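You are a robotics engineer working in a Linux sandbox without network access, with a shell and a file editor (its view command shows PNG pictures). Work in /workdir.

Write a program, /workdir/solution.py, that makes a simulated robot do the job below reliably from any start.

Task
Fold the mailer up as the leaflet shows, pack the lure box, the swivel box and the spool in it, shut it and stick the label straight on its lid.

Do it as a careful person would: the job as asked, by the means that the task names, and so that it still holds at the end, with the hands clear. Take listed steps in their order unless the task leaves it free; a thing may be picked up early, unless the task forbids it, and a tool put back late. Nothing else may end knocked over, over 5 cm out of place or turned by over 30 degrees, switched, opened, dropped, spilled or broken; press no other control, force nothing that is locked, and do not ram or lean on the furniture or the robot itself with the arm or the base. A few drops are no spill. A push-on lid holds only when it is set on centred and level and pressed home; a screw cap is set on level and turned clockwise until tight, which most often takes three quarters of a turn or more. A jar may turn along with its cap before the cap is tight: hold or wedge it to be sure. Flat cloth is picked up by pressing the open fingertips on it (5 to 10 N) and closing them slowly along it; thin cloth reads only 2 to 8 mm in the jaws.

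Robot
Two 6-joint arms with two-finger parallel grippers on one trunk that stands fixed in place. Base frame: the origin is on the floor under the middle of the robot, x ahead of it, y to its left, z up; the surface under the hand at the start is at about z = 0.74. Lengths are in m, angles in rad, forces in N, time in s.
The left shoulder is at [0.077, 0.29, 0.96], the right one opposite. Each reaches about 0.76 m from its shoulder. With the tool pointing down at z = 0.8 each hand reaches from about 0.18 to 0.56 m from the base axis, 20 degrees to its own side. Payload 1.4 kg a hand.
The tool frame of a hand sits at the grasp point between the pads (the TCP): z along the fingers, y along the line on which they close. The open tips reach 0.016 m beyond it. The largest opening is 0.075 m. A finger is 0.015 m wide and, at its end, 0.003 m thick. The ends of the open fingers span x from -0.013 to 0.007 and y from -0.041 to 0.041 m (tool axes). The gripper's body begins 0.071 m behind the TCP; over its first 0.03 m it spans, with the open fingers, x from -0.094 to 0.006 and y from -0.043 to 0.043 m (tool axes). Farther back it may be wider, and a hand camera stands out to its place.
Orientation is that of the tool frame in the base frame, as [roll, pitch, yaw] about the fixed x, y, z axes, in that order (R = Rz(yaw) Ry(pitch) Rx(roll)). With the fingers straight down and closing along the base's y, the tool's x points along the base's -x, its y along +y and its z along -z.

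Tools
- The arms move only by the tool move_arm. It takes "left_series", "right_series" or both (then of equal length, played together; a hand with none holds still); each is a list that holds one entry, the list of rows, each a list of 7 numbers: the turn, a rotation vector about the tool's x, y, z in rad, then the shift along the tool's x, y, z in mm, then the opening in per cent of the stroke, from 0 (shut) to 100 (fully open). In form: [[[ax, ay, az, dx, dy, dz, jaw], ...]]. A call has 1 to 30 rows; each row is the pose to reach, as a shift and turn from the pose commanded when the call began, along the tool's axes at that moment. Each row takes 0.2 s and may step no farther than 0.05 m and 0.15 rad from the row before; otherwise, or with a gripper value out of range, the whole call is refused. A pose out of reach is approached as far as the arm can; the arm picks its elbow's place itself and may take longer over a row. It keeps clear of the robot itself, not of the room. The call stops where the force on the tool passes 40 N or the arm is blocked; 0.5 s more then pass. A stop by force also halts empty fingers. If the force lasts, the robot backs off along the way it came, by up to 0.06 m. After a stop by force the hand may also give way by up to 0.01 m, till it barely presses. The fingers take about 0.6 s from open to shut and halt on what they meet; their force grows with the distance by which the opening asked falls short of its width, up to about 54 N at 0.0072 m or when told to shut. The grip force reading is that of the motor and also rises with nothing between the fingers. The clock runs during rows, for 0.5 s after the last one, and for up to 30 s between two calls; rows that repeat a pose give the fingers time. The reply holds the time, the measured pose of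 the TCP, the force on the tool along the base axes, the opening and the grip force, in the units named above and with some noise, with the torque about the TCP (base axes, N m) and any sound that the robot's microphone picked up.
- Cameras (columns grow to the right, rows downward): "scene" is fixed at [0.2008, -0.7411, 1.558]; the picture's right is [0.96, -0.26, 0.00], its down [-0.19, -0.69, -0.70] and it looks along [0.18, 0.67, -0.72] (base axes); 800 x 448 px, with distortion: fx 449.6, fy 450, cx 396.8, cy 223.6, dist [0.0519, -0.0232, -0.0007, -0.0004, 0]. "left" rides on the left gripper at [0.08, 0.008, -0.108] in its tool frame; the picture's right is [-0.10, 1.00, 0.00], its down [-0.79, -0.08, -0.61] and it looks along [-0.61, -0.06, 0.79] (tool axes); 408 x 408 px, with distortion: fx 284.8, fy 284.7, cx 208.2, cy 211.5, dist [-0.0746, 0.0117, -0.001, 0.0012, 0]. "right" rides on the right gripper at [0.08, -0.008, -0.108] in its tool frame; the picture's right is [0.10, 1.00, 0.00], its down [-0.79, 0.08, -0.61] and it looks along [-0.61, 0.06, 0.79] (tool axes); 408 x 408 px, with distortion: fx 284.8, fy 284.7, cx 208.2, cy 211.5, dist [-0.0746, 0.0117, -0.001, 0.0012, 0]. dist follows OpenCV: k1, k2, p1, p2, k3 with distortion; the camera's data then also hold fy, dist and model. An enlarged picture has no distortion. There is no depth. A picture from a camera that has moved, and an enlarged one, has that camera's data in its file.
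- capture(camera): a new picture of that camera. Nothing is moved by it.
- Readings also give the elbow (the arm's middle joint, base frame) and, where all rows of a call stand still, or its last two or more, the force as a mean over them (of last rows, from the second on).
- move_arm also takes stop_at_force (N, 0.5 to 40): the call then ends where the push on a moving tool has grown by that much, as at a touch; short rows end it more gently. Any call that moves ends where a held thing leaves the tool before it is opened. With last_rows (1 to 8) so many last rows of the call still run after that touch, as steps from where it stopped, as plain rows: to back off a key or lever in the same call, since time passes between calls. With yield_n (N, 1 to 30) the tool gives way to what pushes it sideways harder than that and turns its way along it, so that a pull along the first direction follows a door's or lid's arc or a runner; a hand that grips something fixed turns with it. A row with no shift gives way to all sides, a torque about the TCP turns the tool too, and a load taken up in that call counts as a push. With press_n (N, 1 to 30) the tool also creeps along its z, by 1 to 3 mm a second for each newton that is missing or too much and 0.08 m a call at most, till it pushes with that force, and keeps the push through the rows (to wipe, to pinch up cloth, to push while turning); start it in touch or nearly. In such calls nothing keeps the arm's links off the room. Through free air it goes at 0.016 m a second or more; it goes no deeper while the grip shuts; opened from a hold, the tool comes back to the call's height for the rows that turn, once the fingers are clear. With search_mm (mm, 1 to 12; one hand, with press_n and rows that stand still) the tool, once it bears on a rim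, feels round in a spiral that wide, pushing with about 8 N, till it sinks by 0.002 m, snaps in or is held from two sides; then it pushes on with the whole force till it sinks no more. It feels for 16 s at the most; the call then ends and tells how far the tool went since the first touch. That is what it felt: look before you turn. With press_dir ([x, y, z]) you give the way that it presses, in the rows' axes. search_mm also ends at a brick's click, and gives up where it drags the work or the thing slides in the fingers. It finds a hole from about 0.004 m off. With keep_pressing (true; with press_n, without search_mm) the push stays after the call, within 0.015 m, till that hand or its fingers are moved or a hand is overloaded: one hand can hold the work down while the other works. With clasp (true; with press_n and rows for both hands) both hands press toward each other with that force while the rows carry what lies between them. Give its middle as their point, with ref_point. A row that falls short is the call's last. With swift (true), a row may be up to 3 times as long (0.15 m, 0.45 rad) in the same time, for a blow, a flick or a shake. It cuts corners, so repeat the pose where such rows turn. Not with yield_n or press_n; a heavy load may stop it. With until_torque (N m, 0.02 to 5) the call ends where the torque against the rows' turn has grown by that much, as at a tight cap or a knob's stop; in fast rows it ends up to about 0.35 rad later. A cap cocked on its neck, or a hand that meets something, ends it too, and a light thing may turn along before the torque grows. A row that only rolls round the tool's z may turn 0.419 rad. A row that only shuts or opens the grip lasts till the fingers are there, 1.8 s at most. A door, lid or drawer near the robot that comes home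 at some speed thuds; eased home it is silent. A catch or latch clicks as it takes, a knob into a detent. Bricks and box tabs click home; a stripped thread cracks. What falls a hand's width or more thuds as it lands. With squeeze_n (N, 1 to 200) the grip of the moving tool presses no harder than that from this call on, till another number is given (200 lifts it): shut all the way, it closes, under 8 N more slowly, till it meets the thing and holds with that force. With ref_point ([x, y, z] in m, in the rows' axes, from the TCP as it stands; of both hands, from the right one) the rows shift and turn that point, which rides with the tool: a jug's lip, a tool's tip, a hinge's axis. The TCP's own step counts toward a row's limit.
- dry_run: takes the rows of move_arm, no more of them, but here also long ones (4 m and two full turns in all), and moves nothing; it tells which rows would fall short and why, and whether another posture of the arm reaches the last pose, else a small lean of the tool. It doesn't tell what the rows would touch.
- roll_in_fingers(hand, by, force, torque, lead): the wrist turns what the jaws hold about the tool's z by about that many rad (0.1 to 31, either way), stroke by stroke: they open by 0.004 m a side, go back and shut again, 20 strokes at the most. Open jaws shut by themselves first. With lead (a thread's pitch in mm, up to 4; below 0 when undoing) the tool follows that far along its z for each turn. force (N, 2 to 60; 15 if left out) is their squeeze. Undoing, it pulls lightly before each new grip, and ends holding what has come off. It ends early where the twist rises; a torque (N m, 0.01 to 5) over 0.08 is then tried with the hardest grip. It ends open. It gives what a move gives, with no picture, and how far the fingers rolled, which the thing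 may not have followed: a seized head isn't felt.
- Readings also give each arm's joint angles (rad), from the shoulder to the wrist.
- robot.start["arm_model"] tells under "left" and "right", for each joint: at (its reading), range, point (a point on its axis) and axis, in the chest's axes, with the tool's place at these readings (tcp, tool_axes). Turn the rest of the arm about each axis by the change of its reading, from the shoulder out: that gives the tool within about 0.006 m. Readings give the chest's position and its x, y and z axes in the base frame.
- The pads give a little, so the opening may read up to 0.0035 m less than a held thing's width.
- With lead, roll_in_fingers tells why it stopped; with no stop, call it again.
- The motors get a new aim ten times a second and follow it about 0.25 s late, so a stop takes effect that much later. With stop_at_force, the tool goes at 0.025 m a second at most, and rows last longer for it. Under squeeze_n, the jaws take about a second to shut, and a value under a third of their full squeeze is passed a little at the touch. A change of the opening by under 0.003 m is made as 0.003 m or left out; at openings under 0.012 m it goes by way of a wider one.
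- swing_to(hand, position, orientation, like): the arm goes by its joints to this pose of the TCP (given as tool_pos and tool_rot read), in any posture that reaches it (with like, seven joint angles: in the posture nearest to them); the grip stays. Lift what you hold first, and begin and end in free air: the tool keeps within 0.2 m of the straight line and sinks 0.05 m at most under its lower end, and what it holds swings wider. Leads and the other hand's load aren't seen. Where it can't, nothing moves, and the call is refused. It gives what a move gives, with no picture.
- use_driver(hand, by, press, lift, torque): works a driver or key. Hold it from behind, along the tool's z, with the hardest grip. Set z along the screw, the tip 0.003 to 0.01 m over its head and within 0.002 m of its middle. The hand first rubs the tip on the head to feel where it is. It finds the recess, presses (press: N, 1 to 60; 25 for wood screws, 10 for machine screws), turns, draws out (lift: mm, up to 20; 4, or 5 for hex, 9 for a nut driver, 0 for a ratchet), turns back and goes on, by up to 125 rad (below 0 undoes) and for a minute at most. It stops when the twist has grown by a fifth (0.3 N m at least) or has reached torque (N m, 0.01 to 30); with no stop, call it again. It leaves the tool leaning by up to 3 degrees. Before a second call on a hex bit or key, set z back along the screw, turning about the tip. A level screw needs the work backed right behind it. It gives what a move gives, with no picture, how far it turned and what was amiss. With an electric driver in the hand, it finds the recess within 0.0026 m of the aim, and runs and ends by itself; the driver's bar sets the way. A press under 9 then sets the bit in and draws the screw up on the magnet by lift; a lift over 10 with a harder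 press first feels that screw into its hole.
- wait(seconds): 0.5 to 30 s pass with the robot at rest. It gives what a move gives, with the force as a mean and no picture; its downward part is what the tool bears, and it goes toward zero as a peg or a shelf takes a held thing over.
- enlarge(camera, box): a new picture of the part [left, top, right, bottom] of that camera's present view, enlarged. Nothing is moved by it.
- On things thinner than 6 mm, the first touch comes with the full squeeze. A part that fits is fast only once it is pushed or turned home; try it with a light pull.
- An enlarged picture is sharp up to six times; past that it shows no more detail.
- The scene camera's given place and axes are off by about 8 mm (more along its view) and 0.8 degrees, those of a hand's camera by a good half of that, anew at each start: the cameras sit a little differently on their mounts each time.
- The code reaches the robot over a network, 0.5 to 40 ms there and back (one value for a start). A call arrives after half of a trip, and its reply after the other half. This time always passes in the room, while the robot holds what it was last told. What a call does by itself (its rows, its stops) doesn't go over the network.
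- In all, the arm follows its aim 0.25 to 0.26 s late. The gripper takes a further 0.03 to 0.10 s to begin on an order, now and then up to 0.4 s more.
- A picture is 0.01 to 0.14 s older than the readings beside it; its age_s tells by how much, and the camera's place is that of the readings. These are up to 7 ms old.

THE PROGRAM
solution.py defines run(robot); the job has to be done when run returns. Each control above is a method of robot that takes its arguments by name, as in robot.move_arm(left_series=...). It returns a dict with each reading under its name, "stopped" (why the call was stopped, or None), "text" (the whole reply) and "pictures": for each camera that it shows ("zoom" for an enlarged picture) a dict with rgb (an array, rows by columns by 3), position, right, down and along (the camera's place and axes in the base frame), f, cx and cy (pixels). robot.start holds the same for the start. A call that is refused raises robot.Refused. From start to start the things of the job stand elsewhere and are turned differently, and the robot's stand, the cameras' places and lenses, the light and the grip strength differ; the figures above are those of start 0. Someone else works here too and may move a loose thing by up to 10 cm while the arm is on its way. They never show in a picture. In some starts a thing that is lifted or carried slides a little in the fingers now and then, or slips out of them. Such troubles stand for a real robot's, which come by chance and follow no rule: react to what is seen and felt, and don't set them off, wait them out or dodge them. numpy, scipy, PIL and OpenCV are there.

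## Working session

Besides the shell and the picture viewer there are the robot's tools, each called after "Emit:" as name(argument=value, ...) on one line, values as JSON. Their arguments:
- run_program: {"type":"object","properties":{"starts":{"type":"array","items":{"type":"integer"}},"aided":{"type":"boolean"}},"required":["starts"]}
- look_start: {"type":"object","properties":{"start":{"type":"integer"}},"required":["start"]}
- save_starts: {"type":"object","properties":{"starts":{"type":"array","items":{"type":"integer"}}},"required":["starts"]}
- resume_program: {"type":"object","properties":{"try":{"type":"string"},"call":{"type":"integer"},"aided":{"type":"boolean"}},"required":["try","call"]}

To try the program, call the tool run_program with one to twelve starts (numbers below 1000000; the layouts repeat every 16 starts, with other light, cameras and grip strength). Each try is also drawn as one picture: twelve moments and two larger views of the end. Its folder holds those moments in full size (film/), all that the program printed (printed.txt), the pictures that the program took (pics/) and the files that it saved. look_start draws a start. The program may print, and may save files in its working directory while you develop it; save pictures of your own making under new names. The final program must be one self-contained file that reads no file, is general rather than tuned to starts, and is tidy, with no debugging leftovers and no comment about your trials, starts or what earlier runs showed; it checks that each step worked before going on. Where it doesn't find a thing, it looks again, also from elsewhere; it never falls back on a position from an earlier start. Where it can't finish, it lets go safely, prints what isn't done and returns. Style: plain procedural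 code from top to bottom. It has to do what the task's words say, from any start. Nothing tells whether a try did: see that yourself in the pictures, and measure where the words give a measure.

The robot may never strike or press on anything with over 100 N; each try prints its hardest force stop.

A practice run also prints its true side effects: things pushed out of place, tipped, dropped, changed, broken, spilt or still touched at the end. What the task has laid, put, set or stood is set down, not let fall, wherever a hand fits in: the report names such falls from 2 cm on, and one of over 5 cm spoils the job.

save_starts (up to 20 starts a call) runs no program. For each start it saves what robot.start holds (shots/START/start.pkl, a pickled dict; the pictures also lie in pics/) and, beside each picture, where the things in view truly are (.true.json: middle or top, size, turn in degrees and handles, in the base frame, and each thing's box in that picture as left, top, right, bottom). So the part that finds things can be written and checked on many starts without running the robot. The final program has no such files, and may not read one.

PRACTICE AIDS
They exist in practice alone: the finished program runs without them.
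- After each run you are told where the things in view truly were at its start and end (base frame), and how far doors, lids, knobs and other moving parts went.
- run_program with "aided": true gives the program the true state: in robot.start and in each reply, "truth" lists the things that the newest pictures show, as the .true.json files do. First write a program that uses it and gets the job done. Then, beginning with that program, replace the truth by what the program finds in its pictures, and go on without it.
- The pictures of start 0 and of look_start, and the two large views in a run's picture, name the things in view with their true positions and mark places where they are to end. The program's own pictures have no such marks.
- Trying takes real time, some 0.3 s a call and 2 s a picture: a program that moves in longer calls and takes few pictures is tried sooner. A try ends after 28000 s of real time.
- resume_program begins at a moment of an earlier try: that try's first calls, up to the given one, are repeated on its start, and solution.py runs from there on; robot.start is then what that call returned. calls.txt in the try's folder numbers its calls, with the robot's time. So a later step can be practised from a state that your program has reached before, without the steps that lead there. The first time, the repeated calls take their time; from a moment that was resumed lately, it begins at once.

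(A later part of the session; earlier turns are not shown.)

```bash
cd /workdir && cat src/56_slide.py src/60_fold.py
```

```text
# ---------------------------------------------------------------- sliding the blank into place
# Two fingertips push it, in opposite corners between an ear and a side flap.

def in_corners(M, corner, gap=0.006, z=(0, 0)):
    tips = {}
    for h, height in zip(HANDS, z):
        p = put(M, -SIDE[h] * np.array([*corner, 0]) * [0.1385 + gap, 0.055 + gap, 0]) + height * UP
        heading, distance = bearing(h, p)
        tips[h] = pointing(p, heading, ramp(distance, (0.2, 5), (0.3, 22), (0.5, 22), (0.64, 42)))
    return tips


def can_push(M, corner, margin):
    tips = in_corners(M, corner)
    return tips['left'][1, 3] - tips['right'][1, 3] > 0.075 and all(
        min(T[0, 3] - S['front edge'], reach(h, T), clearance(hand_points(T, 0), ITEMS).min()) > margin for h, T in tips.items())


def strokes_along(path, margin):
    """The corners and the poses of each stroke that pushes the blank along the path; none if that can't be done."""
    able = {corner: [can_push(M, corner, margin) for M in path] + [False] for corner in product((-1, 1), repeat=2)}
    strokes, first = [], 0
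    for _ in range(4):
        end, corner = max((fits.index(False, first), corner) for corner, fits in able.items())
        if end == len(path):
            return strokes + [(corner, path[first:])]
        if end < first + 3:
            break
        strokes.append((corner, path[first:end - 1]))
        first = end - 2
    return []


def plan_slide(goal, but):
    """The strokes of a way to the goal on which the blank stays on the table and clear of things."""
    middle = frame([0, 0.03, 0])
    a, b = [np.r_[(M @ middle)[:2, 3], yaw_of(M)] for M in (S['box'], goal)]
    short, ways = wrap(b[2] - a[2]), []
    vias = [(a + b)[:2] / 2] + list(product(S['front edge'] + np.arange(0.1, 0.27, 0.03), np.arange(-0.16, 0.13, 0.04)))
    for angle, via, share in product([short, short - 2 * np.pi * np.sign(short)][:1 + (abs(short) > 2.2)], vias, (0.1, 0.5)):
        knots = np.array([a, [*via, a[2] + share * angle], [*via, a[2] + (1 - share) * angle], [*b[:2], a[2] + angle]])
        run = np.r_[0, np.cumsum(np.linalg.norm(np.diff(knots, axis=0) * [1, 1, 0.15], axis=1) + 1e-6)]
        path = [flat(*ramp(t, *np.c_[run, knots])) @ inv(middle) for t in np.linspace(0, run[-1], int(run[-1] / 0.01) + 2)]
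        gaps = clearance(np.vstack([put(M, OUTLINE) for M in path]), but).reshape(len(path), -1).min(1)
        ways.append((0.05 * tightness(gaps) + run[-1], path))
    ways.sort(key=lambda way: way[0])
    for margin in (0.016, 0.008, -0.01):
        found = []
        for cost, path in ways[:60]:
            strokes = strokes_along(path, margin) if len(found) < 4 and cost < ways[0][0] + 2 else []
            found += [(cost + 0.1 * len(strokes), strokes)] if strokes else []
        if found:
            return min(found, key=lambda f: f[0])[1]
    raise Failed('the blank cannot be slid into place')


def push_blank(corner, path):
    def both(stops, step):
        count = max(len(line(S['aim'][h], stops[h], step)) for h in HANDS)
        length = {h: np.linalg.norm(stops[h][:3, 3] - S['aim'][h][:3, 3]) + 1e-6 for h in HANDS}
        return play({h: line(S['aim'][h], stops[h], length[h] / (count - 0.01)) + [stops[h]] for h in HANDS})

    above = in_corners(path[0], corner, 0.009, (0.045, 0.045))
    need(play({h: arc(h, S['aim'][h], above[h]) for h in HANDS}, {h: 0 for h in HANDS}))
    both(in_corners(path[0], corner, 0.009, (0.012, 0.012)), 0.02)
    both(in_corners(path[0], corner, 0.009, (-0.005, -0.005)), 0.004)
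    z = np.array([hand(h)[2, 3] - TABLE for h in HANDS])
    print('  touch', z * 1000, [miss(h) for h in HANDS])
    tips = [in_corners(path[0], corner, gap, z) for gap in (0.009, 0.005, 0, -0.004, -0.006)]
    tips += [in_corners(M, corner, -0.006, z) for M in path + path[-1:]]
    if play({h: [t[h] for t in tips] for h in HANDS}):
        S['box'] = path[-1]
        both(in_corners(path[-1], corner, 0.008, z + 0.001), 0.01)
    play({h: line(S['aim'][h], raised(S['aim'][h], 60)) for h in HANDS})


def slide_to(goal):
    for _ in range(7):
        if np.abs(put(goal, OUTLINE) - put(S['box'], OUTLINE)).max() < 0.012:
            return
        push_blank(*plan_slide(goal, ())[0])
        travel('left', aside('left'))
        look('right', doubt=2)
    need(np.abs(put(goal, OUTLINE) - put(S['box'], OUTLINE)).max() < 0.03, 'the blank did not slide into place')


def folding_poses():
    """The farthest poses of the folding work."""
    S['held'], S['pinch'] = {h: S['box'] for h in HANDS}, {h: DEEP for h in HANDS}
    poses = [('right', on_back_wall(), 0)] + [('left', at_front_edge(angle, 9), 100) for angle in (0, 25, 50, 80)]
    poses += [('left', fork('left', 34, 34, radius, -22, 80), 80) for radius in (94, 41)]
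    poses += [('right', behind_lid('right', angle), 0) for angle in (25, 58, 80, 98)]
    for h in HANDS:
        poses += [(h, T, 0) for T in (wall_pinch(h, 90), at(h, [156, 90, 6], 171, 50, -90), behind_back_ear(h, 125, 28),
                                      backed(before_front_ear(h, 0, 82, -16), 70), before_front_ear(h, 175, 82),
                                      shifted(on_side(h, *ramp(0, *ROLL)), along(h, 0.018 * EX)))]
        poses += [(h, fork(h, 86, 0, 96, -21, 55), 55)] + [(h, on_side(h, *ramp(t, *ROLL)), 60) for t in (9, 22, 31, 45)]
    return poses


def past_edge(M):
    """How far the blank's front edge is from the table's, where a finger is to lift it."""
    return put(M, [-0.034, -0.1205, 0])[0] - S['front edge']


def make_ready(overview):
    """Bring the blank to where both hands can fold it, with the items out of the way."""
    map_table(overview)
    for name in ITEMS:
        if name not in S['place']:
            S['place'][name] = seek('left', name)
    if 'feeder' not in S['place']:
        S['place']['feeder'] = seek('right', 'label', FEEDER_TOP)
        travel('right', parked('right'))
    goal = best_place(folding_poses(), {}, (-102, -92, -82), ITEMS, lambda M: tightness(abs(past_edge(M) + 0.002) - 0.01))
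    hands = [hand_points(goal @ inv(S['box']) @ T, jaw) for _, T, jaw in folding_poses()]
    used = [X[X[:, 2] < TABLE + 0.035] for X in hands]
    for corner, path in plan_slide(goal, ITEMS):
        used += [put(M, corners) for M in path for corners in SLABS.values()]
        used += [T[:3, 3] + block((-12, 12), (-12, 12), (0,)) for M in path for T in in_corners(M, corner).values()]
    print('goal', goal[:2, 3] * 1000, np.degrees(yaw_of(goal)), S['front edge'], S['left edge'])
    clear_table(distances_from(used))
    travel('left', aside('left'))
    look('right', doubt=2)
    mark('cleared')
    slide_to(goal)


# ---------------------------------------------------------------- folding the mailer up

# Holding the front wall: how far to the side, the hand's tilt, and how far up the wall.
DEEP, SHALLOW, PINCH_PRESS = (45, 33, 41), (28, 20, 52), 13
# Rolling a side over: on_side's figures from row to row.
ROLL = [(0, 13, 5, 73, 26, 0, 14, 15, 0), (4, 32, 12, 73, 26, 0, 16, 18, 0), (9, 60, 13, 73, 26, 0, 16, 26, 0),
        (12, 75, 14, 50, 0, 0, 12, 30, -4), (16, 91, 15, 50, 0, 0, 8, 33, -4), (22, 91, 45, 48, 0, 62, 0, 33, -4),
        (27, 91, 75, 48, 0, 62, 0, 30, -3), (31, 91, 100, 48, 0, 60, 0, 30, -2), (37, 91, 135, 48, 0, 47, 0, 30, -2),
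        (43, 91, 165, 50, 0, 27, 0, 30, -2), (45, 90, 173, 50, 0, 21, 0, 30, -1.5)]


def lead(slope):
    """The angle at which a hand takes the front wall when that slopes by this angle."""
    return slope + ramp(slope, (30, 18), (55, 0))


def fork(h, slope, floor, radius, off, opening):
    """The pose with the outer fingertip `off` mm from the front wall, which slopes by one angle, the floor by the other."""
    x, tilt, _ = S['pinch'][h]
    foot = swing([x, 47.5, 1.5], -EY, floor, 95)
    return at(h, swing(foot, -EY, slope, radius, off), 90, 90 - lead(slope), 90, tilt, 0.375 * opening)


def wall_pinch(h, angle):
    """The pose at which the hand that has taken the front wall holds it at this angle."""
    x, tilt, radius = S['pinch'][h]
    T = at(h, swing([x, -47.5, 1.5], -EY, angle, radius), 90, 90 - angle, 90, tilt)
    return S['held'][h] @ inv(S['box']) @ T


def behind_lid(h, angle):
    """The pose with the shut fingers behind the lid as it rises: first under its wing, then farther in."""
    yaw, dip, roll, x, radius, off = ramp(angle, (15, 14, 35, 15, 128, 126, -16), (40, 0, 26, 25, 126, 126, -13),
                                          (58, -12, 15, 60, 115, 124, -12), (70, -18, 7, 85, 85, 120, -10),
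                                          (80, -20, 1, 90, 64, 114, -7), (100, -26, -5, 90, 58, 110, -6))
    yaw, dip, roll = np.radians([yaw, dip, roll])
    z = mirror(h, [-np.cos(dip) * np.cos(yaw), np.cos(dip) * np.sin(yaw), -np.sin(dip)])
    across = -SIDE[h] * unit(np.cross(UP, z))
    R = np.c_[across, np.cross(z, across), z] @ turn(2, -SIDE[h] * roll)
    return on('back', {'back': angle}, S['box'] @ frame(mirror(h, [x, 47.5 + radius, off]) / 1000, R))


def behind_back_ear(h, angle, wall, off=0):
    heading, lean, gap = ramp(angle, (0, 171, 50, -9), (40, 168, 48, -6), (80, 160, 42, -4), (125, 150, 32, -3))
    wall += 11 * np.cos(np.radians(angle))
    rise, inward = swing(0, EY, wall, 1), swing(0, EY, wall, 0, 1)
    return at(h, swing(np.array([89.8, 47.5, 1.5]) + 24 * rise, EX, angle, 31, gap + off, inward), heading, lean, -90)


def before_front_ear(h, angle, wall, off=-5):
    rise, inward = swing(0, -EY, wall, 1), swing(0, -EY, wall, 0, 1)
    return at(h, swing(np.array([89.8, -47.5, 1.5]) + 45 * rise, EX, angle, 30, off, inward), 90, 90 - wall, 90, 38)


def on_side(h, outer, inner, radius, depth, width, lean, tilt, off):
    """The pose with the inner finger, `depth` from its tip, on the inner wall's outside, `radius` from its crease."""
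    apex = swing(swing([93.2, -0.3 * depth, 1.5], EX, outer, 73.2), EX, outer + inner / 2, 6.7)
    T = at(h, swing(apex, EX, outer + inner, radius, off), 180, lean, -90, -tilt, width / 2 + 0.23 * depth)
    return backed(T, -depth)


def on_back_wall():
    return at('right', [42, 102, 2], 178, 45)


def at_front_edge(angle, beyond=0):
    """The pose with the near fingertip at the blank's front edge, as that rises about the back wall's foot."""
    return at('left', swing([34, 47.5, 0], -EY, angle, 168 + beyond), 90, ramp(angle, (20, 10), (65, 30)), 90, finger=37.5)


def lift_front_edge():
    """A finger bears on the blank's front edge, low down, and carries it up by friction."""
    h, beyond = 'left', at_front_edge(0, 9)
    travel(h, raised(beyond, 45), jaw=100)
    go(h, raised(beyond, 8), rest=1)
    go(h, raised(beyond, -5), step=0.003, rest=1)
    felt, press = (miss(h)[2] - 5) * UP, 3 * (past_edge(S['box']) > 0)
    go(h, raised(beyond, felt[2]), push=-press * UP)
    go(h, raised(at_front_edge(0), felt[2]), step=0.002, push=along(h, 6 * EY - press * UP), rest=2)
    felt = along(h, felt + miss(h)[1] * EY) / 1000
    print('  bears', miss(h), felt*1000)
    angles = np.r_[0, 1, 3, 6, np.arange(10, 81, 5)]
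    follow(h, [shifted(at_front_edge(a), felt) for a in angles],
           [swing(0, -EY, a, -ramp(a, (20, 6), (50, 3.6)), ramp(a, (0, -press), (1, 0), (14, 1.9))) for a in angles])
    print('  top', miss(h))
    follow(h, [at_front_edge(a) for a in range(74, 30, -5)] + [shifted(at_front_edge(32, 18), along(h, [0.02, 0, 0.02]))],
           [0, 0, 0])


def tip_up_front():
    """Bend the flat blank at the back wall's foot, so that the front wall stays up in the air."""
    travel('right', raised(on_back_wall(), 40), jaw=0)
    hold('right', on_back_wall())
    for _ in range(5):
        lift_front_edge()
        S['tipped'], S['angles']['back'] = True, 20
        if look('left', 'back')[0] > 20:
            return
    raise Failed('the front edge could not be lifted')


def take_front_wall(h, slope, floor=0, pinch=DEEP):
    """Fork the front wall's edge and shut the fingers on it."""
    S['pinch'][h] = pinch
    below, opening = (-22, 80) if floor else (-20, 55)
    ready = fork(h, slope, floor, 94, below - 2, opening)
    travel(h, raised(ready, 45), jaw=opening)
    go(h, ready, step=0.012, rest=1)
    go(h, fork(h, slope, floor, pinch[2], below, opening), step=0.012, rest=1)
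    openings = [j for j in (65, 50, 35, 22, 0, 0, 0, 0) if j < opening]
    follow(h, [fork(h, slope, floor, pinch[2], ramp(j, (0, -1), (35, -14), (opening, below)), j) for j in openings], jaw=openings)
    need(S['reply'][h + '_grip_width'] > 0.0008, 'the fingers missed the front wall')
    S['wall'], S['held'][h] = lead(slope), S['box']


def turn_front_wall(h, angle):
    angles = np.linspace(S['wall'], angle, int(abs(angle - S['wall']) / 4) + 3)[1:]
    follow(h, [wall_pinch(h, t) for t in angles], [0, 0, -PINCH_PRESS])
    S['wall'] = S['angles']['front'] = angle


def release_front_wall(h):
    follow(h, [S['aim'][h]] * 5, [[0, 0, -4], [0, 0, 0]], jaw=[0, 0, 20, 35, 45])
    clear = backed(S['aim'][h], 96 - S['pinch'][h][2])
    go(h, clear, shifted(clear, along(h, [0.02, -0.02, 0.02])), step=0.015)
    travel(h, aside(h))


def hand_over(h, pinch=DEEP):
    """This hand takes the front wall from the other one."""
    take_front_wall(h, S['wall'], 0, pinch)
    turn_front_wall(h, S['wall'])
    release_front_wall(OTHER[h])


def fold_back_ear(h, wall):
    T = at(h, [122, 47.5 + 22 / np.tan(np.radians(wall)), 6], 171, 50, -90)
    before = shifted(T, along(h, 0.034 * EX))
    travel(h, raised(before, 50) @ frame([0, 0, -0.02]), jaw=0)
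    go(h, before, step=0.015, rest=1)
    go(h, T, step=0.008)
    angles = np.arange(0, 126, 7)
    inward = swing(0, EY, wall, 0, 1)
    follow(h, [behind_back_ear(h, e, wall) for e in angles], [swing(0, EX, e, 0, ramp(e, (0, 0.5), (20, 3.4)), inward) for e in angles])
    see('back ear top', h)
    follow(h, [behind_back_ear(h, e, wall, -5) for e in range(114, 50, -12)], [0, 0, 0])
    go(h, backed(S['aim'][h], 60))


def fold_front_ear(h, wall):
    T = before_front_ear(h, 0, wall, -16)
    travel(h, raised(backed(S['aim'][h], 30), 30), backed(T, 70), jaw=0)
    go(h, T, step=0.012)
    angles = np.arange(0, 176, 8)
    inward = swing(0, -EY, wall, 0, 1)
    follow(h, [before_front_ear(h, e, wall) for e in angles], [swing(0, EX, e, 0, ramp(e, (0, 0.5), (20, 3.7)), inward) for e in angles])
    see('front ear top', h)
    follow(h, [before_front_ear(h, e, wall, -10) for e in range(165, 70, -12)], [0, 0, 0])
    go(h, raised(backed(S['aim'][h], 40), 40))


def rock(h, start, end):
    """Tip the mailer, held by its front wall, so that the flap on its far side comes off the table."""
    pivot = S['held'][h] @ frame(mirror(h, [0.0932, 0, 0]))
    held = inv(pivot) @ wall_pinch(h, S['wall'])
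    follow(h, [pivot @ frame(R=turn(1, -SIDE[h] * np.radians(a))) @ held for a in np.linspace(start, end, 6)[1:]],
           [0, 0, -1 if end else -PINCH_PRESS], rest=2)


def roll_side(h):
    """Raise the side flap, roll its inner wall over the ears and squeeze the walls together."""
    T = on_side(h, *ramp(0, *ROLL))
    before = shifted(T, along(h, 0.018 * EX))
    travel(h, raised(before, 60), jaw=0)
    rock(OTHER[h], 0, 7)
    go(h, before, step=0.015, rest=1)
    go(h, T, step=0.004, push=along(h, -2 * EX), rest=2)
    rock(OTHER[h], 7, 0); see('scooped')
    path = [ramp(t, *ROLL) for t in range(1, 46)]
    forces = [swing(0, EX, p[0] + p[1], -ramp(t, (5, 2), (12, 0)), ramp(t, (0, 1.3), (16, 1.5), (19, 3.5), (39, 3.5), (45, 1)))
              for t, p in enumerate(path, 1)]
    follow(h, [on_side(h, *p) for p in path], forces, [p[4] / 0.75 for p in path], rest=0)
    T = on_side(h, 90, 180, 50, 0, 9.7, 0, 30, -1.5)
    go(h, T, jaw=0, push=np.zeros(3), rest=4)
    need(0.007 < S['reply'][h + '_grip_width'] < 0.0105, 'the side did not fold flat')
    for squeeze, drag in ((9, 19), (15, 27)):
        go(h, T, rest=3, squeeze_n=squeeze)
        follow(h, [T] * 6, -np.linspace(drag / 3, drag, 6)[:, None] * UP, rest=1)
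        clicked = 'click' in S['reply']['text']
        see('dragged', h); print(clicked, miss(h))
        if clicked:
            break
    move(h, raised(T, -8), push=np.zeros(3))
    go(h, S['aim'][h], jaw=40, rest=3, squeeze_n=200)
    go(h, raised(backed(S['aim'][h], 45), 38))
    return clicked


def raise_back_wall(h, start):
    T = behind_lid(h, start - 3)
    travel(h, raised(backed(T, 60), 60), jaw=0)
    go(h, backed(T, 40), T, step=0.012)
    angles = np.r_[np.arange(start, 58, 4), np.arange(60, 99, 2)]
    follow(h, [behind_lid(h, t) for t in angles],
           [swing(0, EY, t, 0, ramp(t, (start, 0), (76, 2.4), (86, 6))) for t in angles])
    see('back top'); print(miss(h))
    go(h, behind_lid(h, 86), push=np.zeros(3))
    travel(h, at(h, [175, 58, 125], 178, 62, -75), aside(h))


def fold_ears(h):
    back, front = ('back ear', -SIDE[h]), ('front ear', -SIDE[h])
    wall, = look(h, 'back')
    todo = [back, front]
    for _ in range(3):
        if back in todo:
            fold_back_ear(h, wall)
            S['angles'][back] = 65
        if front in todo:
            fold_front_ear(h, S['wall'])
            S['angles'][front] = 90
        wall, *ears = look(h, 'back', back, front)
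        todo = [name for name, angle, least in zip((back, front), ears, (45, 60)) if angle < least]
        if not todo:
            return
    raise Failed('an ear does not stay folded')


def fold_side(h):
    s = -SIDE[h]
    clicked = roll_side(h)
    S['angles'].update({('outer', s): 90, ('top', s): 83, ('inner', s): 97, ('front ear', s): 90})
    need(clicked, 'a side wall did not click home')


def fold_up():
    tip_up_front()
    mark('V')
    take_front_wall('left', S['angles']['back'], S['angles']['back'])
    stand_aside('right')
    go('left', wall_pinch('left', S['wall']), push=-6 * UP, step=0.008, rest=1)
    S['tipped'], S['angles']['back'] = False, 30
    turn_front_wall('left', 82)
    mark('P')
    fold_ears('right')
    hand_over('right')
    mark('H1')
    fold_ears('left')
    turn_front_wall('right', 90)
    mark('E2')
    fold_side('left')
    look('left', 'back')
    hand_over('left')
    look('right', 'back')
    mark('H2')
    fold_side('right')
    raise_back_wall('right', *look('right', 'back'))
    S['angles'].update({'back': 90, ('back ear', -1): 90, ('back ear', 1): 90})
    release_front_wall('left')
    need(look('right', 'back')[0] > 80, 'the back wall does not stand')
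    travel('right', aside('right'))
```

```bash
cd /workdir && cat src/30_blank.py src/35_things.py src/54_items.py
```

```text
# ---------------------------------------------------------------- the flat blank, and calibration on it
# The mailer's frame: origin on the table under the middle of its floor, x to its right, y toward its lid.

CARD = 0.003
HALF_OUTLINE = [
    (0, -109.6), (5.5, -111), (9.6, -115), (11.1, -120.5), (90.3, -120.5), (90.3, -118.7), (108.6, -117.3),
    (133.2, -102.5), (133.2, -55), (129.3, -51), (100, -49), (166.9, -49), (166.9, -44.7), (244.2, -41.7),
    (244.2, -10.5), (247, -8), (247, 8), (244.2, 10.5), (244.2, 41.7), (166.9, 44.7), (166.9, 49), (100, 49),
    (129.3, 51), (133.2, 55), (133.2, 102.5), (108.6, 117.3), (90.3, 118.7), (92.1, 124.6), (102.9, 127.8),
    (113.9, 133.3), (123.4, 139.9), (138.2, 153.7), (146, 163), (146, 183.5), (82.6, 206.3), (82.6, 213.3),
    (77.4, 213.3), (77.4, 258.5), (76.2, 265.3), (72, 272.7), (64, 278.4), (55.7, 280)]
OUTLINE = np.array([(x, y, 0) for x, y in HALF_OUTLINE] + [(-x, y, 0) for x, y in HALF_OUTLINE[:0:-1]]) / 1000


def blank_edges():
    """Points along the top of the blank's edge, its slits left out, and the edge's direction at each."""
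    P, D = [], []
    for a, b in zip(OUTLINE, np.roll(OUTLINE, -1, 0)):
        length = np.linalg.norm(b - a) - 0.004
        n = max(1, int(length / 0.006)) if length > 0.001 else 0
        P += [a + unit(b - a) * (0.002 + (k + 0.5) / n * length) + CARD * UP for k in range(n)]
        D += [unit(b - a)] * n
    x, y = np.abs(P)[:, 0], np.array(P)[:, 1]
    slit = (x < 0.137) & (np.abs(np.abs(y) - 0.05) < 0.004) | (x < 0.1) & (np.abs(y - 0.122) < 0.006)
    return np.array(P)[~slit], np.array(D)[~slit]


EDGE, EDGE_WAY = blank_edges()


def card_in(pic):
    """An image that is 1 on card and 0 on grey things."""
    return np.clip(pic['red'] / 0.3 - 0.1, 0, 1) * np.clip(3 - pic['green'] / 0.1, 0, 1)


def find_blank(pics, yaws):
    """The blank's rough place, or None."""
    evidence = np.clip(sum(overhead(pic, 2 * card_in(pic) - 1) for pic in pics), -1, 1)
    found = []
    for yaw in yaws:
        shape = np.zeros((151, 151), np.float32)
        cv2.fillPoly(shape, [np.int32((OUTLINE @ turn(2, yaw).T)[:, 1::-1] / CELL + 75.5)], 1)
        match = cv2.filter2D(evidence, -1, shape / shape.sum(), borderType=cv2.BORDER_CONSTANT)
        found.append((match.max(), *GRID.reshape(-1, 3)[match.argmax(), :2], yaw))
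    return flat(*max(found)[1:]) if max(found)[0] > 0.2 else None


def fit_blank(pic, M):
    """Match the outline of the blank, which lies roughly at M, in one picture whose camera's pose is in doubt."""
    M = find_blank([pic], yaw_of(M) + np.radians(np.arange(-12, 13, 4)))
    if M is None:
        return None
    tan = cv2.GaussianBlur(pic['rgb'][..., 0].astype(np.float32) - pic['rgb'][..., 2], (0, 0), 0.7)
    C = inv(M) @ pic['T']
    for reach in (16, 10, 5, 3):
        uv = project(pic, EDGE, C)
        n = (project(pic, EDGE + 0.001 * EDGE_WAY, C) - uv)[:, ::-1] * [-1, 1]
        n /= np.linalg.norm(n, axis=1)[:, None] + 1e-9
        e, drop = find_steps(tan, uv, n, reach)
        ok = in_sight(pic, e) & (drop > 5)
        if ok.sum() < 50:
            return None
        fit = least_squares(lambda v: np.r_[np.sum((project(pic, EDGE[ok], C @ small(v)) - e[ok]) * n[ok], 1), 20 * v],
                            np.zeros(6), loss='cauchy', f_scale=max(0.4, reach / 8), x_scale=[0.01] * 3 + [0.003] * 3,
                            max_nfev=12)
        C = C @ small(fit.x)
    good = np.flatnonzero(ok)[np.abs(fit.fun[:-6]) < 0.8]
    if len(good) < max(60, 0.7 * ok.sum()):
        return None
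    return dict(pic=pic, P=EDGE[good[::3]], e=e[good[::3]], n=n[good[::3]])


def clear_way(h, path, floor):
    hull = np.vstack([put(T, HULL) for T in path])
    return hull[:, 2].min() > floor and hull[:, 0].max() < 0.62 and min(room(h, T) for T in path) > 0.1


def calibration_views(h, M, count):
    """Views of the blank in arm postures that differ as much as they can."""
    target = put(M, [0, 0.04, 0])
    views = [view_pose(h, target, -SIDE[h] * heading, lean, roll, distance)
             for heading in (-20, 20, 60, 100, 140) for lean in (0, 20, 40) for roll in (-120, -80, -40, 0, 40, 80, 120)
             for distance in (0.29, 0.36)]
    views = [T for T in views if clear_way(h, [T], 0.835) and (T @ MOUNT[h])[2, 2] < -0.6
             and put(T, HULL)[:, 0].min() > 0.2 and (SIDE[h] * put(T, HULL)[:, 1]).min() > -0.17
             and put(T, HULL)[:, 1].max() < 0.42]
    Q = np.array([joints_for(h, T) for T in views]) * [2, 1.5, 1.5, 1.5, 1.5, 0.6]
    chosen = [int(np.argmin(np.linalg.norm(Q - Q.mean(0), axis=1)))]
    while len(chosen) < min(count, len(views)):
        chosen.append(int(np.argmax(np.linalg.norm(Q[:, None] - Q[chosen], axis=2).min(1))))
    return [views[i] for i in chosen[:1] + sorted(chosen[1:], key=lambda i: Q[i, 5])]


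def find_fingertips(pics):
    """The two open fingertips: what stays dark in all of a hand camera's pictures."""
    still = np.percentile([p['rgb'][..., 0] for p in pics], 80, axis=0).astype(np.float32)
    tips = []
    for left in (90, 248):
        patch = cv2.resize(still[140:220, left:left + 80], None, fx=5, fy=5, interpolation=cv2.INTER_CUBIC)
        dark = (patch < np.percentile(patch, [3, 60]).mean()).astype(np.uint8)
        _, labels, stats, _ = cv2.connectedComponentsWithStats(dark)
        v, u = np.nonzero(labels == 1 + stats[1:, 4].argmax())
        end = v < v.min() + 20
        tips.append([(u[end].mean() - 2) / 5 + left, (v[end].mean() - 2) / 5 + 140])
    return np.array(tips)


def solve_calibration(pics, M):
    """Set the joint offsets, camera mounts and blank's place that best explain the pictures. False if they don't."""
    fits = [fit for fit in (fit_blank(pic, M) for pic in pics) if fit]
    own = {h: [pic for pic in pics if pic['camera'] == h] for h in HANDS}
    tips = {h: find_fingertips(own[h]) for h in HANDS}
    aims = {h: joints_for(h, S['aim'][h]) - S['offset'][h] for h in HANDS}
    spread = np.tile([0.04] * 6 + [0.008] * 3 + [0.005] * 3, 2)

    def errors(v):
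        for k, h in enumerate(HANDS):
            S['offset'][h], S['mount'][h] = v[12 * k:12 * k + 6], MOUNT[h] @ small(v[12 * k + 6:12 * k + 12])
        S['box'] = flat(*v[24:])
        seen = [project(f['pic'], f['P'], inv(S['box']) @ place_camera(f['pic'])['T']) - f['e'] for f in fits]
        return [0.35 * np.sum(d * f['n'], 1) for d, f in zip(seen, fits)] + [v[:24] / spread] + [
            2 * (project(own[h][0], TIP_MARKS, S['mount'][h]) - tips[h]).ravel() for h in HANDS]

    start = np.r_[np.zeros(24), M[:2, 3], yaw_of(M)]
    solved = least_squares(lambda v: np.concatenate(errors(v)), start, loss='soft_l1', x_scale=0.01, max_nfev=20).x
    misfit = np.array([np.median(np.abs(e)) / 0.35 for e in errors(solved)[:len(fits)]])
    print('cal', misfit, solved[24:] * [1000, 1000, 57.3])
    good = min(sum(f['pic']['camera'] == h for f in fits) for h in HANDS) >= 4 and np.percentile(misfit, 85) < 2
    errors(solved if good else start)
    for h in HANDS:
        S['aim'][h] = forward(h, aims[h] + S['offset'][h])
    for pic in pics:
        place_camera(pic)
    return good


def survey(h):
    """Pictures of this hand's half of the table, from high up."""
    pics = []
    for x, y, z, heading, lean in ((0.26, 0.09, 0.97, -20, 0), (0.42, 0.1, 1.05, -15, 26), (0.42, 0.31, 1.06, 22, 26),
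                                   (0.31, 0.32, 1.02, 32, 14), (0.25, 0.33, 0.97, 9, 0)):
        T = pointing([x, y * SIDE[h], z], heading * SIDE[h], lean)
        play({h: arc(h, S['aim'][h], T) + [T]}, {h: 100})
        pics.append(picture(h))
    return pics


def calibrate():
    """Find the blank and calibrate both arms on it. Returns the pictures of the table."""
    play({h: arc(h, S['aim'][h], parked(h)) for h in HANDS})
    for attempt in range(3):
        overview = survey('left') + survey('right')
        M, pics = find_blank(overview, np.radians(np.arange(0, 360, 5))), []
        for h in HANDS if M is not None else ():
            for T in calibration_views(h, M, 7):
                path = arc(h, S['aim'][h], T)
                if clear_way(h, path, 0.825) and play({h: path + [T]}):
                    pics.append(picture(h))
            play({h: arc(h, S['aim'][h], parked(h))})
        if pics and solve_calibration(overview + pics, M):
            return overview
    raise Failed('the flat mailer was not found')


# ---------------------------------------------------------------- finding the things on the table

SIZES = {'swivel box': (60, 42, 16), 'spool': (54, 54, 17), 'lure box': (95, 36, 17), 'label': (76, 66, 0.1)}
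ITEMS = ('swivel box', 'spool', 'lure box')
FEEDER_TOP = TABLE + 0.075


def solid(name):
    """The corners of a thing; those of the feeder are given from the middle of its label."""
    if name == 'feeder':
        return block((-62, 62), (-34, 111), (-75, 1))
    if name == 'open mailer':
        return block((-148, 148), (-50, 55), (0, 235))
    length, width, height = SIZES[name]
    if name == 'spool':
        return np.array([[np.cos(a) * width / 2, np.sin(a) * width / 2, z] for a in np.arange(16) * np.pi / 8
                         for z in (0, height)]) / 1000
    return block((-length / 2, length / 2), (-width / 2, width / 2), (0, height))


def colour_of(pic, name):
    """An image that is 1 on this thing's colour and 0 on the other colours."""
    light, red, green = pic['light'], pic['red'], pic['green']
    if name == 'label':
        return np.clip(np.minimum((light + 0.1) / 0.6, 3 - np.abs(red) / 0.08), 0, 1)
    return np.clip({'swivel box': (-red - 0.12) / 0.5, 'lure box': np.minimum((red - 0.4) / 0.5, (green - 0.08) / 0.2),
                    'spool': np.minimum((green - 0.03) / 0.16, (0.5 - red) / 0.2)}[name], 0, 1)


def find_in(pic, name, z):
    """Where the thing, resting at height z, is in this picture: how well it matches, and its pose. Or None."""
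    image = colour_of(pic, name)
    mask = np.uint8((image > 0.5) & (pic['hidden'] == 0))
    if name == 'spool':
        for ring in cv2.findContours(np.uint8(colour_of(pic, 'lure box') > 0.5), cv2.RETR_EXTERNAL, 1)[0]:
            mask[filled(mask.shape, [ring[:, 0]]) > 0] = 0
    mask = cv2.morphologyEx(mask, cv2.MORPH_CLOSE, np.ones((5, 5)))
    if name == 'label':
        for ring in cv2.findContours(mask, cv2.RETR_EXTERNAL, 1)[0]:
            cv2.fillPoly(mask, [ring], 1)
        mask = cv2.morphologyEx(mask, cv2.MORPH_OPEN, cv2.getStructuringElement(cv2.MORPH_ELLIPSE, (9, 9)))
    found = []
    for ring in cv2.findContours(mask, cv2.RETR_EXTERNAL, cv2.CHAIN_APPROX_NONE)[0]:
        if len(ring) < 50 or ring.min() < 2 or ring.max() > len(mask) - 3:
            continue
        uv = cv2.convexHull(ring)[:, 0]
        corners = cv2.boxPoints(cv2.minAreaRect(np.float32(unproject(pic, uv, z + SIZES[name][2] / 2000)[:, :2])))
        long = max(corners[1] - corners[0], corners[2] - corners[1], key=np.linalg.norm)
        patch = filled(mask.shape, [uv])
        for yaw in np.arctan2(long[1], long[0]) + np.array([0, np.pi / 2]):
            guess = [*corners.mean(0), yaw]
            shape = shade(pic, [put(flat(*guess, z), solid(name))])
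            if np.sum(patch & shape) > 0.55 * np.sum(patch | shape):
                clean = cv2.GaussianBlur(np.maximum(image, cv2.erode(patch, np.ones((3, 3)))), (0, 0), 0.7)
                place, _ = fit_shape(pic, clean, lambda v: [put(flat(*v, z), solid(name))], guess, [0.01, 0.01, 0.3], (4, 3))
                shape = shade(pic, [put(flat(*place, z), solid(name))])
                found.append((np.sum(patch & shape) / np.sum(patch | shape), flat(*place, z)))
    return max((f for f in found if f[0] > 0.62), key=lambda f: f[0], default=None)


def find_best(pics, name, z=TABLE):
    """The thing's pose from the picture that shows it best, or None. Its y points away from the robot."""
    found = [(f[0] - 0.5 * np.linalg.norm(f[1][:3, 3] - pic['T'][:3, 3]), f[1]) for pic in pics
             for f in [find_in(pic, name, z)] if f and f[1][0, 3] < S['front edge'] + 0.5]
    T = max(found, key=lambda f: f[0], default=(0, None))[1]
    return T if T is None or T[0, 1] > 0 else T @ frame(R=turn(2, np.pi))


def map_table(pics):
    """Find the table's front and left edges, the items, and what stands at the table's back."""
    blank = distances(filled(GRID.shape, [cells(put(S['box'], OUTLINE))]))
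    bare = GRID[(blank > 2) & (blank < 12) & (GRID[..., 0] > S['box'][0, 3])]
    for h in HANDS:
        S['grey'][h] = 1 + np.median(np.vstack([sample(pic['rgb'], uv)[in_sight(pic, uv)] for pic in pics
                                                for uv in [project(pic, bare)] if pic['camera'] == h]), 0)
    seen = np.array([(overhead(pic, np.ones_like(pic['red'])) > 0) & (blank > 2) for pic in pics])
    red, light = [np.ma.median(np.ma.array([overhead(tint(pic), pic[key]) for pic in pics], mask=~seen), 0)
                  for key in ('red', 'light')]
    beyond = np.clip(red, 0, 0.1) * 6 - np.clip(light, -0.9, 0)
    x, y = GRID[:, 0, 0], GRID[0, :, 1]
    step = (beyond[:-6] - beyond[6:])[:, np.abs(y) < 0.4].mean(1).filled(0) * (x[3:-3] > 0.17) * (x[3:-3] < S['box'][0, 3])
    S['front edge'] = np.average(x[3:-3], weights=np.maximum(step - 0.7 * step.max(), 0))
    step = (beyond[:, 6:] - beyond[:, :-6])[(x > S['front edge'] + 0.04) & (x < S['front edge'] + 0.4)].mean(0).filled(0)
    S['left edge'] = y[3:-3][np.argmax(step * (y[3:-3] > 0.4))]
    found = {name: find_best(pics, name) for name in ITEMS}
    found['feeder'] = find_best([pic for pic in pics if pic['camera'] == 'right'], 'label', FEEDER_TOP)
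    S['place'] = {name: T for name, T in found.items() if T is not None}
    things = grown(filled(GRID.shape, [cells(put(T, solid(name))) for name, T in S['place'].items()]), 7)
    tall = (cv2.blur(red.filled(0), (5, 5)) > 0.05) & (things == 0)
    tall &= (GRID[..., 0] > S['front edge'] + 0.3) & (GRID[..., 1] < S['left edge'])
    S['open'] = CELL * distances(tall & grown(distances(~tall) > 14, 22) | (GRID[..., 1] > S['left edge'] + 0.012))


# ---------------------------------------------------------------- picking up and setting down

PACK_LEAN = {'swivel box': 34, 'spool': 34, 'lure box': 22}


def opening_for(name):
    return min(SIZES[name][1] + 28, 75) / 0.75


def item_grasp(P, lean, tilt=0, skew=0):
    """The left hand's pose across an item that lies at P, leaning along the item's x."""
    return P @ pointing([0, 0, 0.007], skew, lean) @ frame(R=turn(0, np.radians(tilt)))


def grasp_margin(name, T):
    """How much room the left hand has to look at an item and to take it at this pose."""
    gap = clearance(hand_points(T, opening_for(name)), (name,)).min()
    return min(gap + 0.01, *(reach('left', X) for X in (T, raised(T, 45), backed(T, 70))))


def choose_grasp(name):
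    """The easiest way to take an item: its margin, the item's turn about its middle, and item_grasp's figures."""
    turns = np.radians(np.arange(0, 360, 20) if name == 'spool' else [0, 180])
    slants = [(0, 0)] if name == 'spool' else product((0, -10, 10, -18, 18), (0, -12, 12, -24, 24))
    return max((min(grasp_margin(name, item_grasp(S['place'][name] @ flat(0, 0, yaw, 0), lean, tilt, skew)), 0.03)
                - 0.0006 * (abs(tilt) + abs(skew)) - 0.0004 * abs(lean - PACK_LEAN[name]), yaw, (lean, tilt, skew))
               for tilt, skew in slants for yaw in turns for lean in (0, 11, 22, 34, 42))


def pick(name, figures):
    """Take an item that lies at its noted place. Returns the hand's pose in the item's frame, or None if it was missed."""
    h, P = 'left', S['place'][name]
    travel(h, raised(backed(item_grasp(P, *figures), 70), 20), jaw=100)
    go(h, S['aim'][h], rest=1)
    seen = find_best([picture(h)], name)
    if seen is None:
        return None
    turned = 0 if name == 'spool' else wrap(yaw_of(seen) - yaw_of(P), np.pi)
    S['place'][name] = flat(*seen[:2, 3], yaw_of(P) + turned)
    if np.linalg.norm(seen[:2, 3] - P[:2, 3]) > 0.025 or abs(turned) > 0.2:
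        return None
    T = item_grasp(S['place'][name], *figures)
    go(h, raised(T, 32), jaw=opening_for(name), rest=1)
    go(h, raised(T, -9), step=0.008, rest=1)
    felt = miss(h)[2] - 5
    if felt < 6:
        T = raised(T, felt)
        go(h, T, rest=1)
        width = grip(h, 0, squeeze_n=20)
        print('  pick', name, figures, 'felt', felt, 'width', width)
        if abs(1000 * width - SIZES[name][1]) < 5:
            return inv(S['place'][name]) @ T
    grip(h, opening_for(name), squeeze_n=200)
    go(h, raised(T, 50))
    return None


def set_aside(name, busy):
    """Move an item to where it is out of the way and easy to take for packing."""
    h = 'left'
    _, yaw, figures = choose_grasp(name)
    P = S['place'][name] = S['place'][name] @ flat(0, 0, yaw, 0)
    points, held = studded(solid(name)), inv(P) @ item_grasp(P, *figures[:2])
    spots = []
    for x, y in product(np.arange(S['front edge'] + 0.04, 0.72, 0.02), np.arange(0.06, S['left edge'] - 0.03, 0.02)):
        for turned in (0, -25, 25, -50, 50) if sample(busy, cells([[x, y, 0]]))[0] > 0.025 else ():
            Q = flat(x, y, np.radians(bearing(h, [x, y])[0] + turned))
            X = put(Q, points)
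            margins = [sample(busy, cells(X)).min() - 0.012, clearance(X, (name,)).min() - 0.015, X[:, 0].min() - S['front edge']]
            if min(margins) > -0.01:
                margins += [grasp_margin(name, Q @ held), grasp_margin(name, item_grasp(Q, PACK_LEAN[name]))]
                spots.append((tightness(margins) + np.linalg.norm(Q[:2, 3] - P[:2, 3]) + 0.001 * abs(turned), Q))
    need(spots, f'there is no room for the {name}')
    Q = min(spots, key=lambda spot: spot[0])[1]
    if pick(name, figures) is None:
        return
    go(h, raised(S['aim'][h], 45))
    if play({h: arc(h, S['aim'][h], raised(Q @ held, 45))}):
        move(h, raised(Q @ held, -3), step=0.008, rest=1)
        S['place'][name] = Q
    grip(h, opening_for(name), squeeze_n=200)
    go(h, raised(S['aim'][h], 50))


def distances_from(point_sets):
    return CELL * distances(filled(GRID.shape, [cells(X) for X in point_sets if len(X)]))


def clear_table(busy):
    """Set aside the items that lie in the way; busy holds the distances from the space that must stay free."""
    for _ in range(8):
        in_way = [name for name in ITEMS if sample(busy, cells(put(S['place'][name], studded(solid(name))))).min() < 0.014]
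        if not in_way:
            break
        name = max(in_way, key=lambda name: choose_grasp(name)[0])
        set_aside(name, busy)
        S['place'][name] = seek('left', name, near=S['place'][name])
```

```bash
cd /workdir && cat src/65_pack.py src/70_shut.py src/75_label.py
```

```text
# ---------------------------------------------------------------- packing

def packing_pose(name):
    """The two small items lie side by side on the floor, the lure box on top of them."""
    if name == 'lure box':
        return at('left', [0, 3, 32], 180, PACK_LEAN[name], 0, -7)
    return at('left', [31 if name == 'swivel box' else -28, 6, 17], 90, PACK_LEAN[name])


def is_packed(name):
    heading = np.degrees(yaw_of(S['box']))
    pic = view('left', put(S['box'], [0, -0.01, 0.02]), heading + np.array([15, 30, 45]), (6, 14), 0.43, 0.45)
    inside = shade(pic, [put(S['box'], block((-80, 80), (-42, 42), (10, 35)))])
    area = np.sum((colour_of(pic, name) > 0.5) & (inside > 0))
    print('  packed', name, area)
    return area > 80


def carry_in(name):
    """Carry the item low, in front of the lid and its wings, over the side wall and down."""
    h, goal = 'left', packing_pose(name)
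    over = raised(goal, 125 - 1000 * (goal[2, 3] - TABLE))
    gate = shifted(over, along(h, [0.26, -0.02, 0]))
    go(h, raised(S['aim'][h], 45))
    travel(h, raised(gate, -65))
    go(h, gate, shifted(over, along(h, [0, -0.02, 0])), raised(goal, 75), rest=1)
    go(h, goal, step=0.008, rest=1)
    grip(h, (SIZES[name][1] + 9) / 0.75, squeeze_n=200)
    go(h, raised(goal, 70), shifted(over, along(h, [0, -0.02, 0])), step=0.015)
    go(h, gate)


def pack(name):
    S['place']['open mailer'] = S['box']
    for _ in range(5):
        margin, yaw, figures = choose_grasp(name)
        if margin < 0.005 or figures[1:] != (0, 0) or abs(figures[0] - PACK_LEAN[name]) > 12:
            set_aside(name, distances_from([put(S['box'], block((-200, 200), (-200, 100), (0,)))]))
        else:
            S['place'][name] = S['place'][name] @ flat(0, 0, yaw, 0)
            if pick(name, figures) is not None:
                try:
                    carry_in(name)
                except Failed:
                    grip('left', opening_for(name), squeeze_n=200)
                    go('left', raised(S['aim']['left'], 1000 * (TABLE + 0.14 - S['aim']['left'][2, 3])))
                if is_packed(name):
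                    travel('left', aside('left'))
                    del S['place'][name], S['place']['open mailer']
                    return
        S['place'][name] = seek('left', name, near=S['place'][name])
    raise Failed(f'the {name} could not be packed')


# ---------------------------------------------------------------- shutting the mailer

# Folding a wing: the front fingertip's place (x, y) and the opening, from row to row.
WING = [(0, 126, 60, 0), (3, 126, 48, 0), (6, 123, 32, 0), (9, 114, 17, 17), (12, 100, 6, 45), (15, 85, 2, 52),
        (18, 70, 4, 48), (21, 56, 12, 39), (24, 46, 22, 28), (27, 39, 31, 19), (29, 37, 34, 16)]


def on_wing(h, x, y, width):
    return at(h, [x, y + width / 2, 120], 180, 62)


def fold_wing(h):
    """Sweep the wing round and squeeze it flat against the lid, so that it springs back to a right angle."""
    T = on_wing(h, 126, 64, 0)
    travel(h, shifted(T, along(h, [0.05, 0, 0.01])), jaw=0)
    go(h, T)
    path = [ramp(t, *WING) for t in range(30)]
    forces = [swing(0, EX, np.degrees(np.arctan2(50 - y, x - 82)), 0, ramp(t, (2, 0), (5, 3), (19, 3), (26, 0)), -EY)
              for t, (x, y, _) in enumerate(path)]
    follow(h, [on_wing(h, *p) for p in path], forces, [p[2] / 0.75 for p in path], rest=2)
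    see('wing', h); print(miss(h), S['reply'][h+'_grip_width'])
    path = [(36, 30, 22), (46, 10, 43), (62, -6, 60), (85, -16, 70), (110, -16, 70)]
    follow(h, [on_wing(h, *ramp(t, *[(k, *p) for k, p in enumerate(path)])) for t in np.arange(0, 4.1, 0.5)],
           jaw=[ramp(t, *[(k, p[2] / 0.75) for k, p in enumerate(path)]) for t in np.arange(0, 4.1, 0.5)], rest=0)


def tuck_pinch(h, angle):
    return on('tuck', {'back': 90, 'lid': angle / 12, 'tuck': angle}, at(h, [45, 246, 1.5], 225, 90, -90))


def bend_tuck(h):
    T = tuck_pinch(h, 0)
    travel(h, backed(T, 65), jaw=50)
    go(h, T, rest=1)
    go(h, T, jaw=0, rest=3)
    see('pinched', h); print(miss(h), S['reply'][h+'_grip_width'])
    top = max(t for t in range(60, 84, 2) if t == 60 or room(h, tuck_pinch(h, t)) > 0.06)
    follow(h, [tuck_pinch(h, t) for t in np.linspace(0, top, 17)], np.linspace([0, 0, -3], [0, 0, -6], 17))
    see('tuck', h); print(top, miss(h))
    follow(h, [tuck_pinch(h, t) for t in np.linspace(top, 42, 6)], [0, 0, -2])
    go(h, S['aim'][h], jaw=40, push=np.zeros(3), rest=3)
    go(h, backed(S['aim'][h], 70))


def astride(h, lid, tuck, lean):
    """The pose and the opening (mm) with the near fingertip on the tuck flap and the far one on or behind the lid."""
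    angles = {'back': 90, 'lid': lid, 'tuck': tuck}
    near = 1000 * put(panel('tuck', angles), [0.015, 0.2124 + ramp(lid, (20, 0.044), (55, 0.036)), -0.001])
    face, across = panel('lid', angles), swing(0, EY, lean, 1)
    width = max((1000 * face[:3, 3] - near) @ face[:3, 2] / (across @ face[:3, 2]), ramp(tuck, (75, 70), (112, 35)))
    return at(h, near + across * width / 2, 90, lean, 90, 25), width


def on_lid(h, lid, lean, width):
    """The pose with the far fingertip on the lid."""
    spot = 1000 * put(panel('lid', {'back': 90, 'lid': lid}), [0.015, 0.181, -0.001])
    return at(h, spot - swing(0, EY, lean, width / 2), 90, lean, 90, 25)


def tuck_in(h, lid, tuck):
    """Curl the tuck flap under the lid and lower both until the flap hooks behind the front wall."""
    knots = [(0, lid, tuck - 8, 10, 0, 0), (2, lid + 1, tuck, 10, 0, 0), (6, 8, 55, 10, 0.6, 3), (10, 7, 75, 10, 2.4, 6),
             (15, 7, 100, 10, 2.4, 5.5), (19, 10, 120, 12, 1.2, 4.5), (24, 36, 124, 18, 0, 4.5), (29, 58, 121, 24, 0, 4)]
    path = [ramp(t, *knots) for t in range(30)]
    poses, widths = zip(*[astride(h, *p[:3]) for p in path])
    travel(h, raised(poses[0], 40), jaw=widths[0] / 0.75)
    go(h, poses[0])
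    follow(h, poses, [[0, p[3], -p[4]] for p in path], np.array(widths) / 0.75, rest=0)
    see('in'); print(miss(h), S['reply'][h+'_grip_width'])
    steps = np.array([4, 9, 16, 24, 30])
    follow(h, [shifted(poses[-1], along(h, [0, -0.55 * d, 0.35 * d]) / 1000) for d in steps], [0, 0, 0],
           np.minimum(100, (widths[-1] + steps) / 0.75))
    see('hooked'); print(miss(h), S['reply'][h+'_grip_width'])


def press_lid(h):
    angles = np.arange(53, 94, 4)
    follow(h, [on_lid(h, a, 24, 75) for a in angles], [-ramp(a, (53, 2), (62, 7), (92, 12)) * UP for a in angles], 100, rest=2)
    see('down'); print(miss(h))
    let_go(h, 50)


def shift_mailer(h, poses, yaws):
    """This hand, which holds the front wall, slides the mailer to where there is most room for these poses."""
    grasp = inv(S['box']) @ S['aim'][h]
    poses = poses + [(h, S['aim'][h], 0), (h, backed(S['aim'][h], 55), 45)]
    goal = best_place(poses, S['angles'], yaws, cost=lambda M: 4 * np.linalg.norm(M[:2, 3] - S['box'][:2, 3]))
    print('shift', goal[:2, 3] * 1000, np.degrees(yaw_of(goal)))
    go(h, S['aim'][h], push=np.zeros(3), rest=1)
    follow(h, [M @ grasp for M in line(S['box'], goal, 0.01, 0.05)])
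    S['held'][h], S['box'] = goal @ inv(S['box']) @ S['held'][h], goal
    turn_front_wall(h, 90)


def shutting_poses():
    h = 'left'
    poses = [backed(tuck_pinch(h, 0), 65), tuck_pinch(h, 0), tuck_pinch(h, 75), raised(astride(h, 6, 25, 10)[0], 40),
             astride(h, 10, 120, 12)[0], on_lid(h, 92, 24, 75)]
    T = label_pinch(S['box'] @ LABEL_SPOT, 30, 40)
    return [(h, P, 80) for P in poses] + [('right', P, 20) for P in (T, raised(T, 80), backed(T, 40))]


def fold_wings():
    for h, holder, pinch in (('right', 'left', DEEP), ('left', 'right', SHALLOW)):
        wing = ('wing', -SIDE[h])
        look(holder, doubt=1.5)
        take_front_wall(holder, 90, 0, pinch)
        turn_front_wall(holder, 90)
        shift_mailer(holder, [(h, on_wing(h, *p), 50) for p in ((176, 64, 0), (100, 6, 45), (37, 34, 16))]
                     + [(h, fork(h, 90, 0, 96, -21, 55), 55)], (-96, -84))
        look(h, 'back')
        for _ in range(3):
            fold_wing(h)
            S['angles'][wing] = 88
            if look(h, 'back', wing)[1] > 75:
                break
        travel(h, aside(h))
        if holder == 'right':
            mark('W')
            shift_mailer(holder, shutting_poses(), (-80, -68, -56))
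        release_front_wall(holder)


def shut_lid():
    h = 'left'
    look(h, 'lid', doubt=1.5)
    bend_tuck(h)
    S['angles'].update(lid=6, tuck=35)
    lid, tuck = look(h, 'lid', 'tuck')
    mark('T')
    tuck_in(h, lid, tuck)
    press_lid(h)
    S['angles'].update({'lid': 90, 'tuck': 90, ('wing', -1): 90, ('wing', 1): 90})
    need(look(h, 'lid', doubt=1.5)[0] > 84, 'the lid is not shut')


# ---------------------------------------------------------------- the label

LABEL_SPOT = frame([0.012, 0, 0.0745])


def label_pinch(L, across, dip, z=7):
    """The right hand's pose with its fingers over and under the near edge of a label that lies at L."""
    R = turn(0, -np.radians(dip)) @ turn(2, np.radians(90 + across)) @ turn(1, -np.pi / 2) @ turn(2, -np.pi / 2)
    return L @ frame([0, -0.021, z / 1000], R @ np.diag([-1.0, 1, -1]))


def take_label():
    """Pinch the label's free edge and twist it off its backing. Returns the angles of the pinch."""
    h = 'right'
    for _ in range(4):
        L = S['place']['feeder'] = seek(h, 'label', FEEDER_TOP, S['place']['feeder'])

        def ease(angles):
            T = label_pinch(L, *angles, 5)
            return (min(0.03, *(reach(h, P) for P in (T, backed(T, 40), raised(T, 60))))
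                    - 0.0002 * (abs(angles[0] - 22) + 2 * angles[1]))

        angles = max(product(range(2, 63, 10), (35, 45, 55)), key=ease)
        T = label_pinch(L, *angles, 5)
        travel(h, raised(backed(T, 40), 40), jaw=35)
        go(h, backed(T, 28), rest=1)
        go(h, T, step=0.01, rest=1)
        width = grip(h, 0)
        print('  label', angles, width, miss(h)); snap2('pinch', h)
        if width < 0.001:
            T = frame(hand(h)[:3, 3], T[:3, :3])
            for twists in ((-3, -6, -8, -10, -12), (-8, -14, -17, -20)):
                follow(h, [frame(T[:3, 3], L[:3, :3] @ turn(1, np.radians(a)) @ L[:3, :3].T @ T[:3, :3])
                           for a in np.repeat(twists, 2)], [[0, 0, 1.5], [0, 0, 3]])
                go(h, raised(S['aim'][h], 12), step=0.004, push=np.zeros(3), rest=1)
                print('  twisted', miss(h)); snap2('twisted', h)
                if miss(h)[2] > -6:
                    go(h, raised(T, 110))
                    snap2('up', h)
                    return angles
        go(h, T, push=np.zeros(3), jaw=35, rest=3)
        go(h, backed(T, 30), raised(backed(T, 40), 60))
    raise Failed('the label did not come off the feeder')


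def see_label():
    """Where the label lies on the lid, in the mailer's frame, or None."""
    look('left')
    T = find_best([S['picture']], 'label', TABLE + 0.076)
    if T is None:
        return None
    T = inv(S['box']) @ T
    print('  label at', T[:3, 3] * 1000, np.degrees(wrap(yaw_of(T), np.pi)))
    return flat(*T[:2, 3], wrap(yaw_of(T), np.pi), LABEL_SPOT[2, 3])


def dab(h, x, y):
    T = at(h, [x, y, 75], 150, 25)
    follow(h, line(S['aim'][h], raised(T, 10)) + [raised(T, 4), T, T, T, T, raised(T, 4), raised(T, 10)],
           [[0, 0, 0]] * (len(line(S['aim'][h], raised(T, 10))) + 2) + [[0, 0, -8]] * 3 + [[0, 0, 0]], rest=0)


def stick_label():
    h = 'right'
    travel('left', aside('left'))
    angles = take_label()
    mark('L')
    T = label_pinch(S['box'] @ LABEL_SPOT, *angles)
    travel(h, raised(T, 105))
    for _ in range(3):
        go(h, raised(T, 14))
        go(h, T, step=0.004, rest=1)
        seen = see_label()
        if seen is None or abs(yaw_of(seen)) < 0.02 and np.abs(seen - LABEL_SPOT)[:2, 3].max() < 0.005:
            break
        go(h, raised(T, 14), step=0.006)
        T = S['box'] @ LABEL_SPOT @ inv(S['box'] @ seen) @ T
    mark('D')
    spot = at('left', [-1000 * LABEL_SPOT[0, 3] + 4, 12, 75], 175, 40)
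    travel('left', raised(spot, 50), jaw=0)
    hold('left', spot, 8)
    T = shifted(T, 0.007 * T[:3, 1] * np.sign(T[2, 1]))
    follow(h, [T] * 4, jaw=19)
    go(h, shifted(T, along(h, -0.038 * EY)), step=0.004)
    go(h, raised(backed(S['aim'][h], 20), 60))
    travel(h, aside(h))
    let_go('left', 14)
    for y, x in product((22, 0, -22), (-25, 0, 25)):
        dab('left', x - 1000 * LABEL_SPOT[0, 3], y)
    go('left', raised(S['aim']['left'], 50))
    seen = see_label()
    need(seen is not None and abs(yaw_of(seen)) < 0.1, 'the label is not straight on the lid')
```

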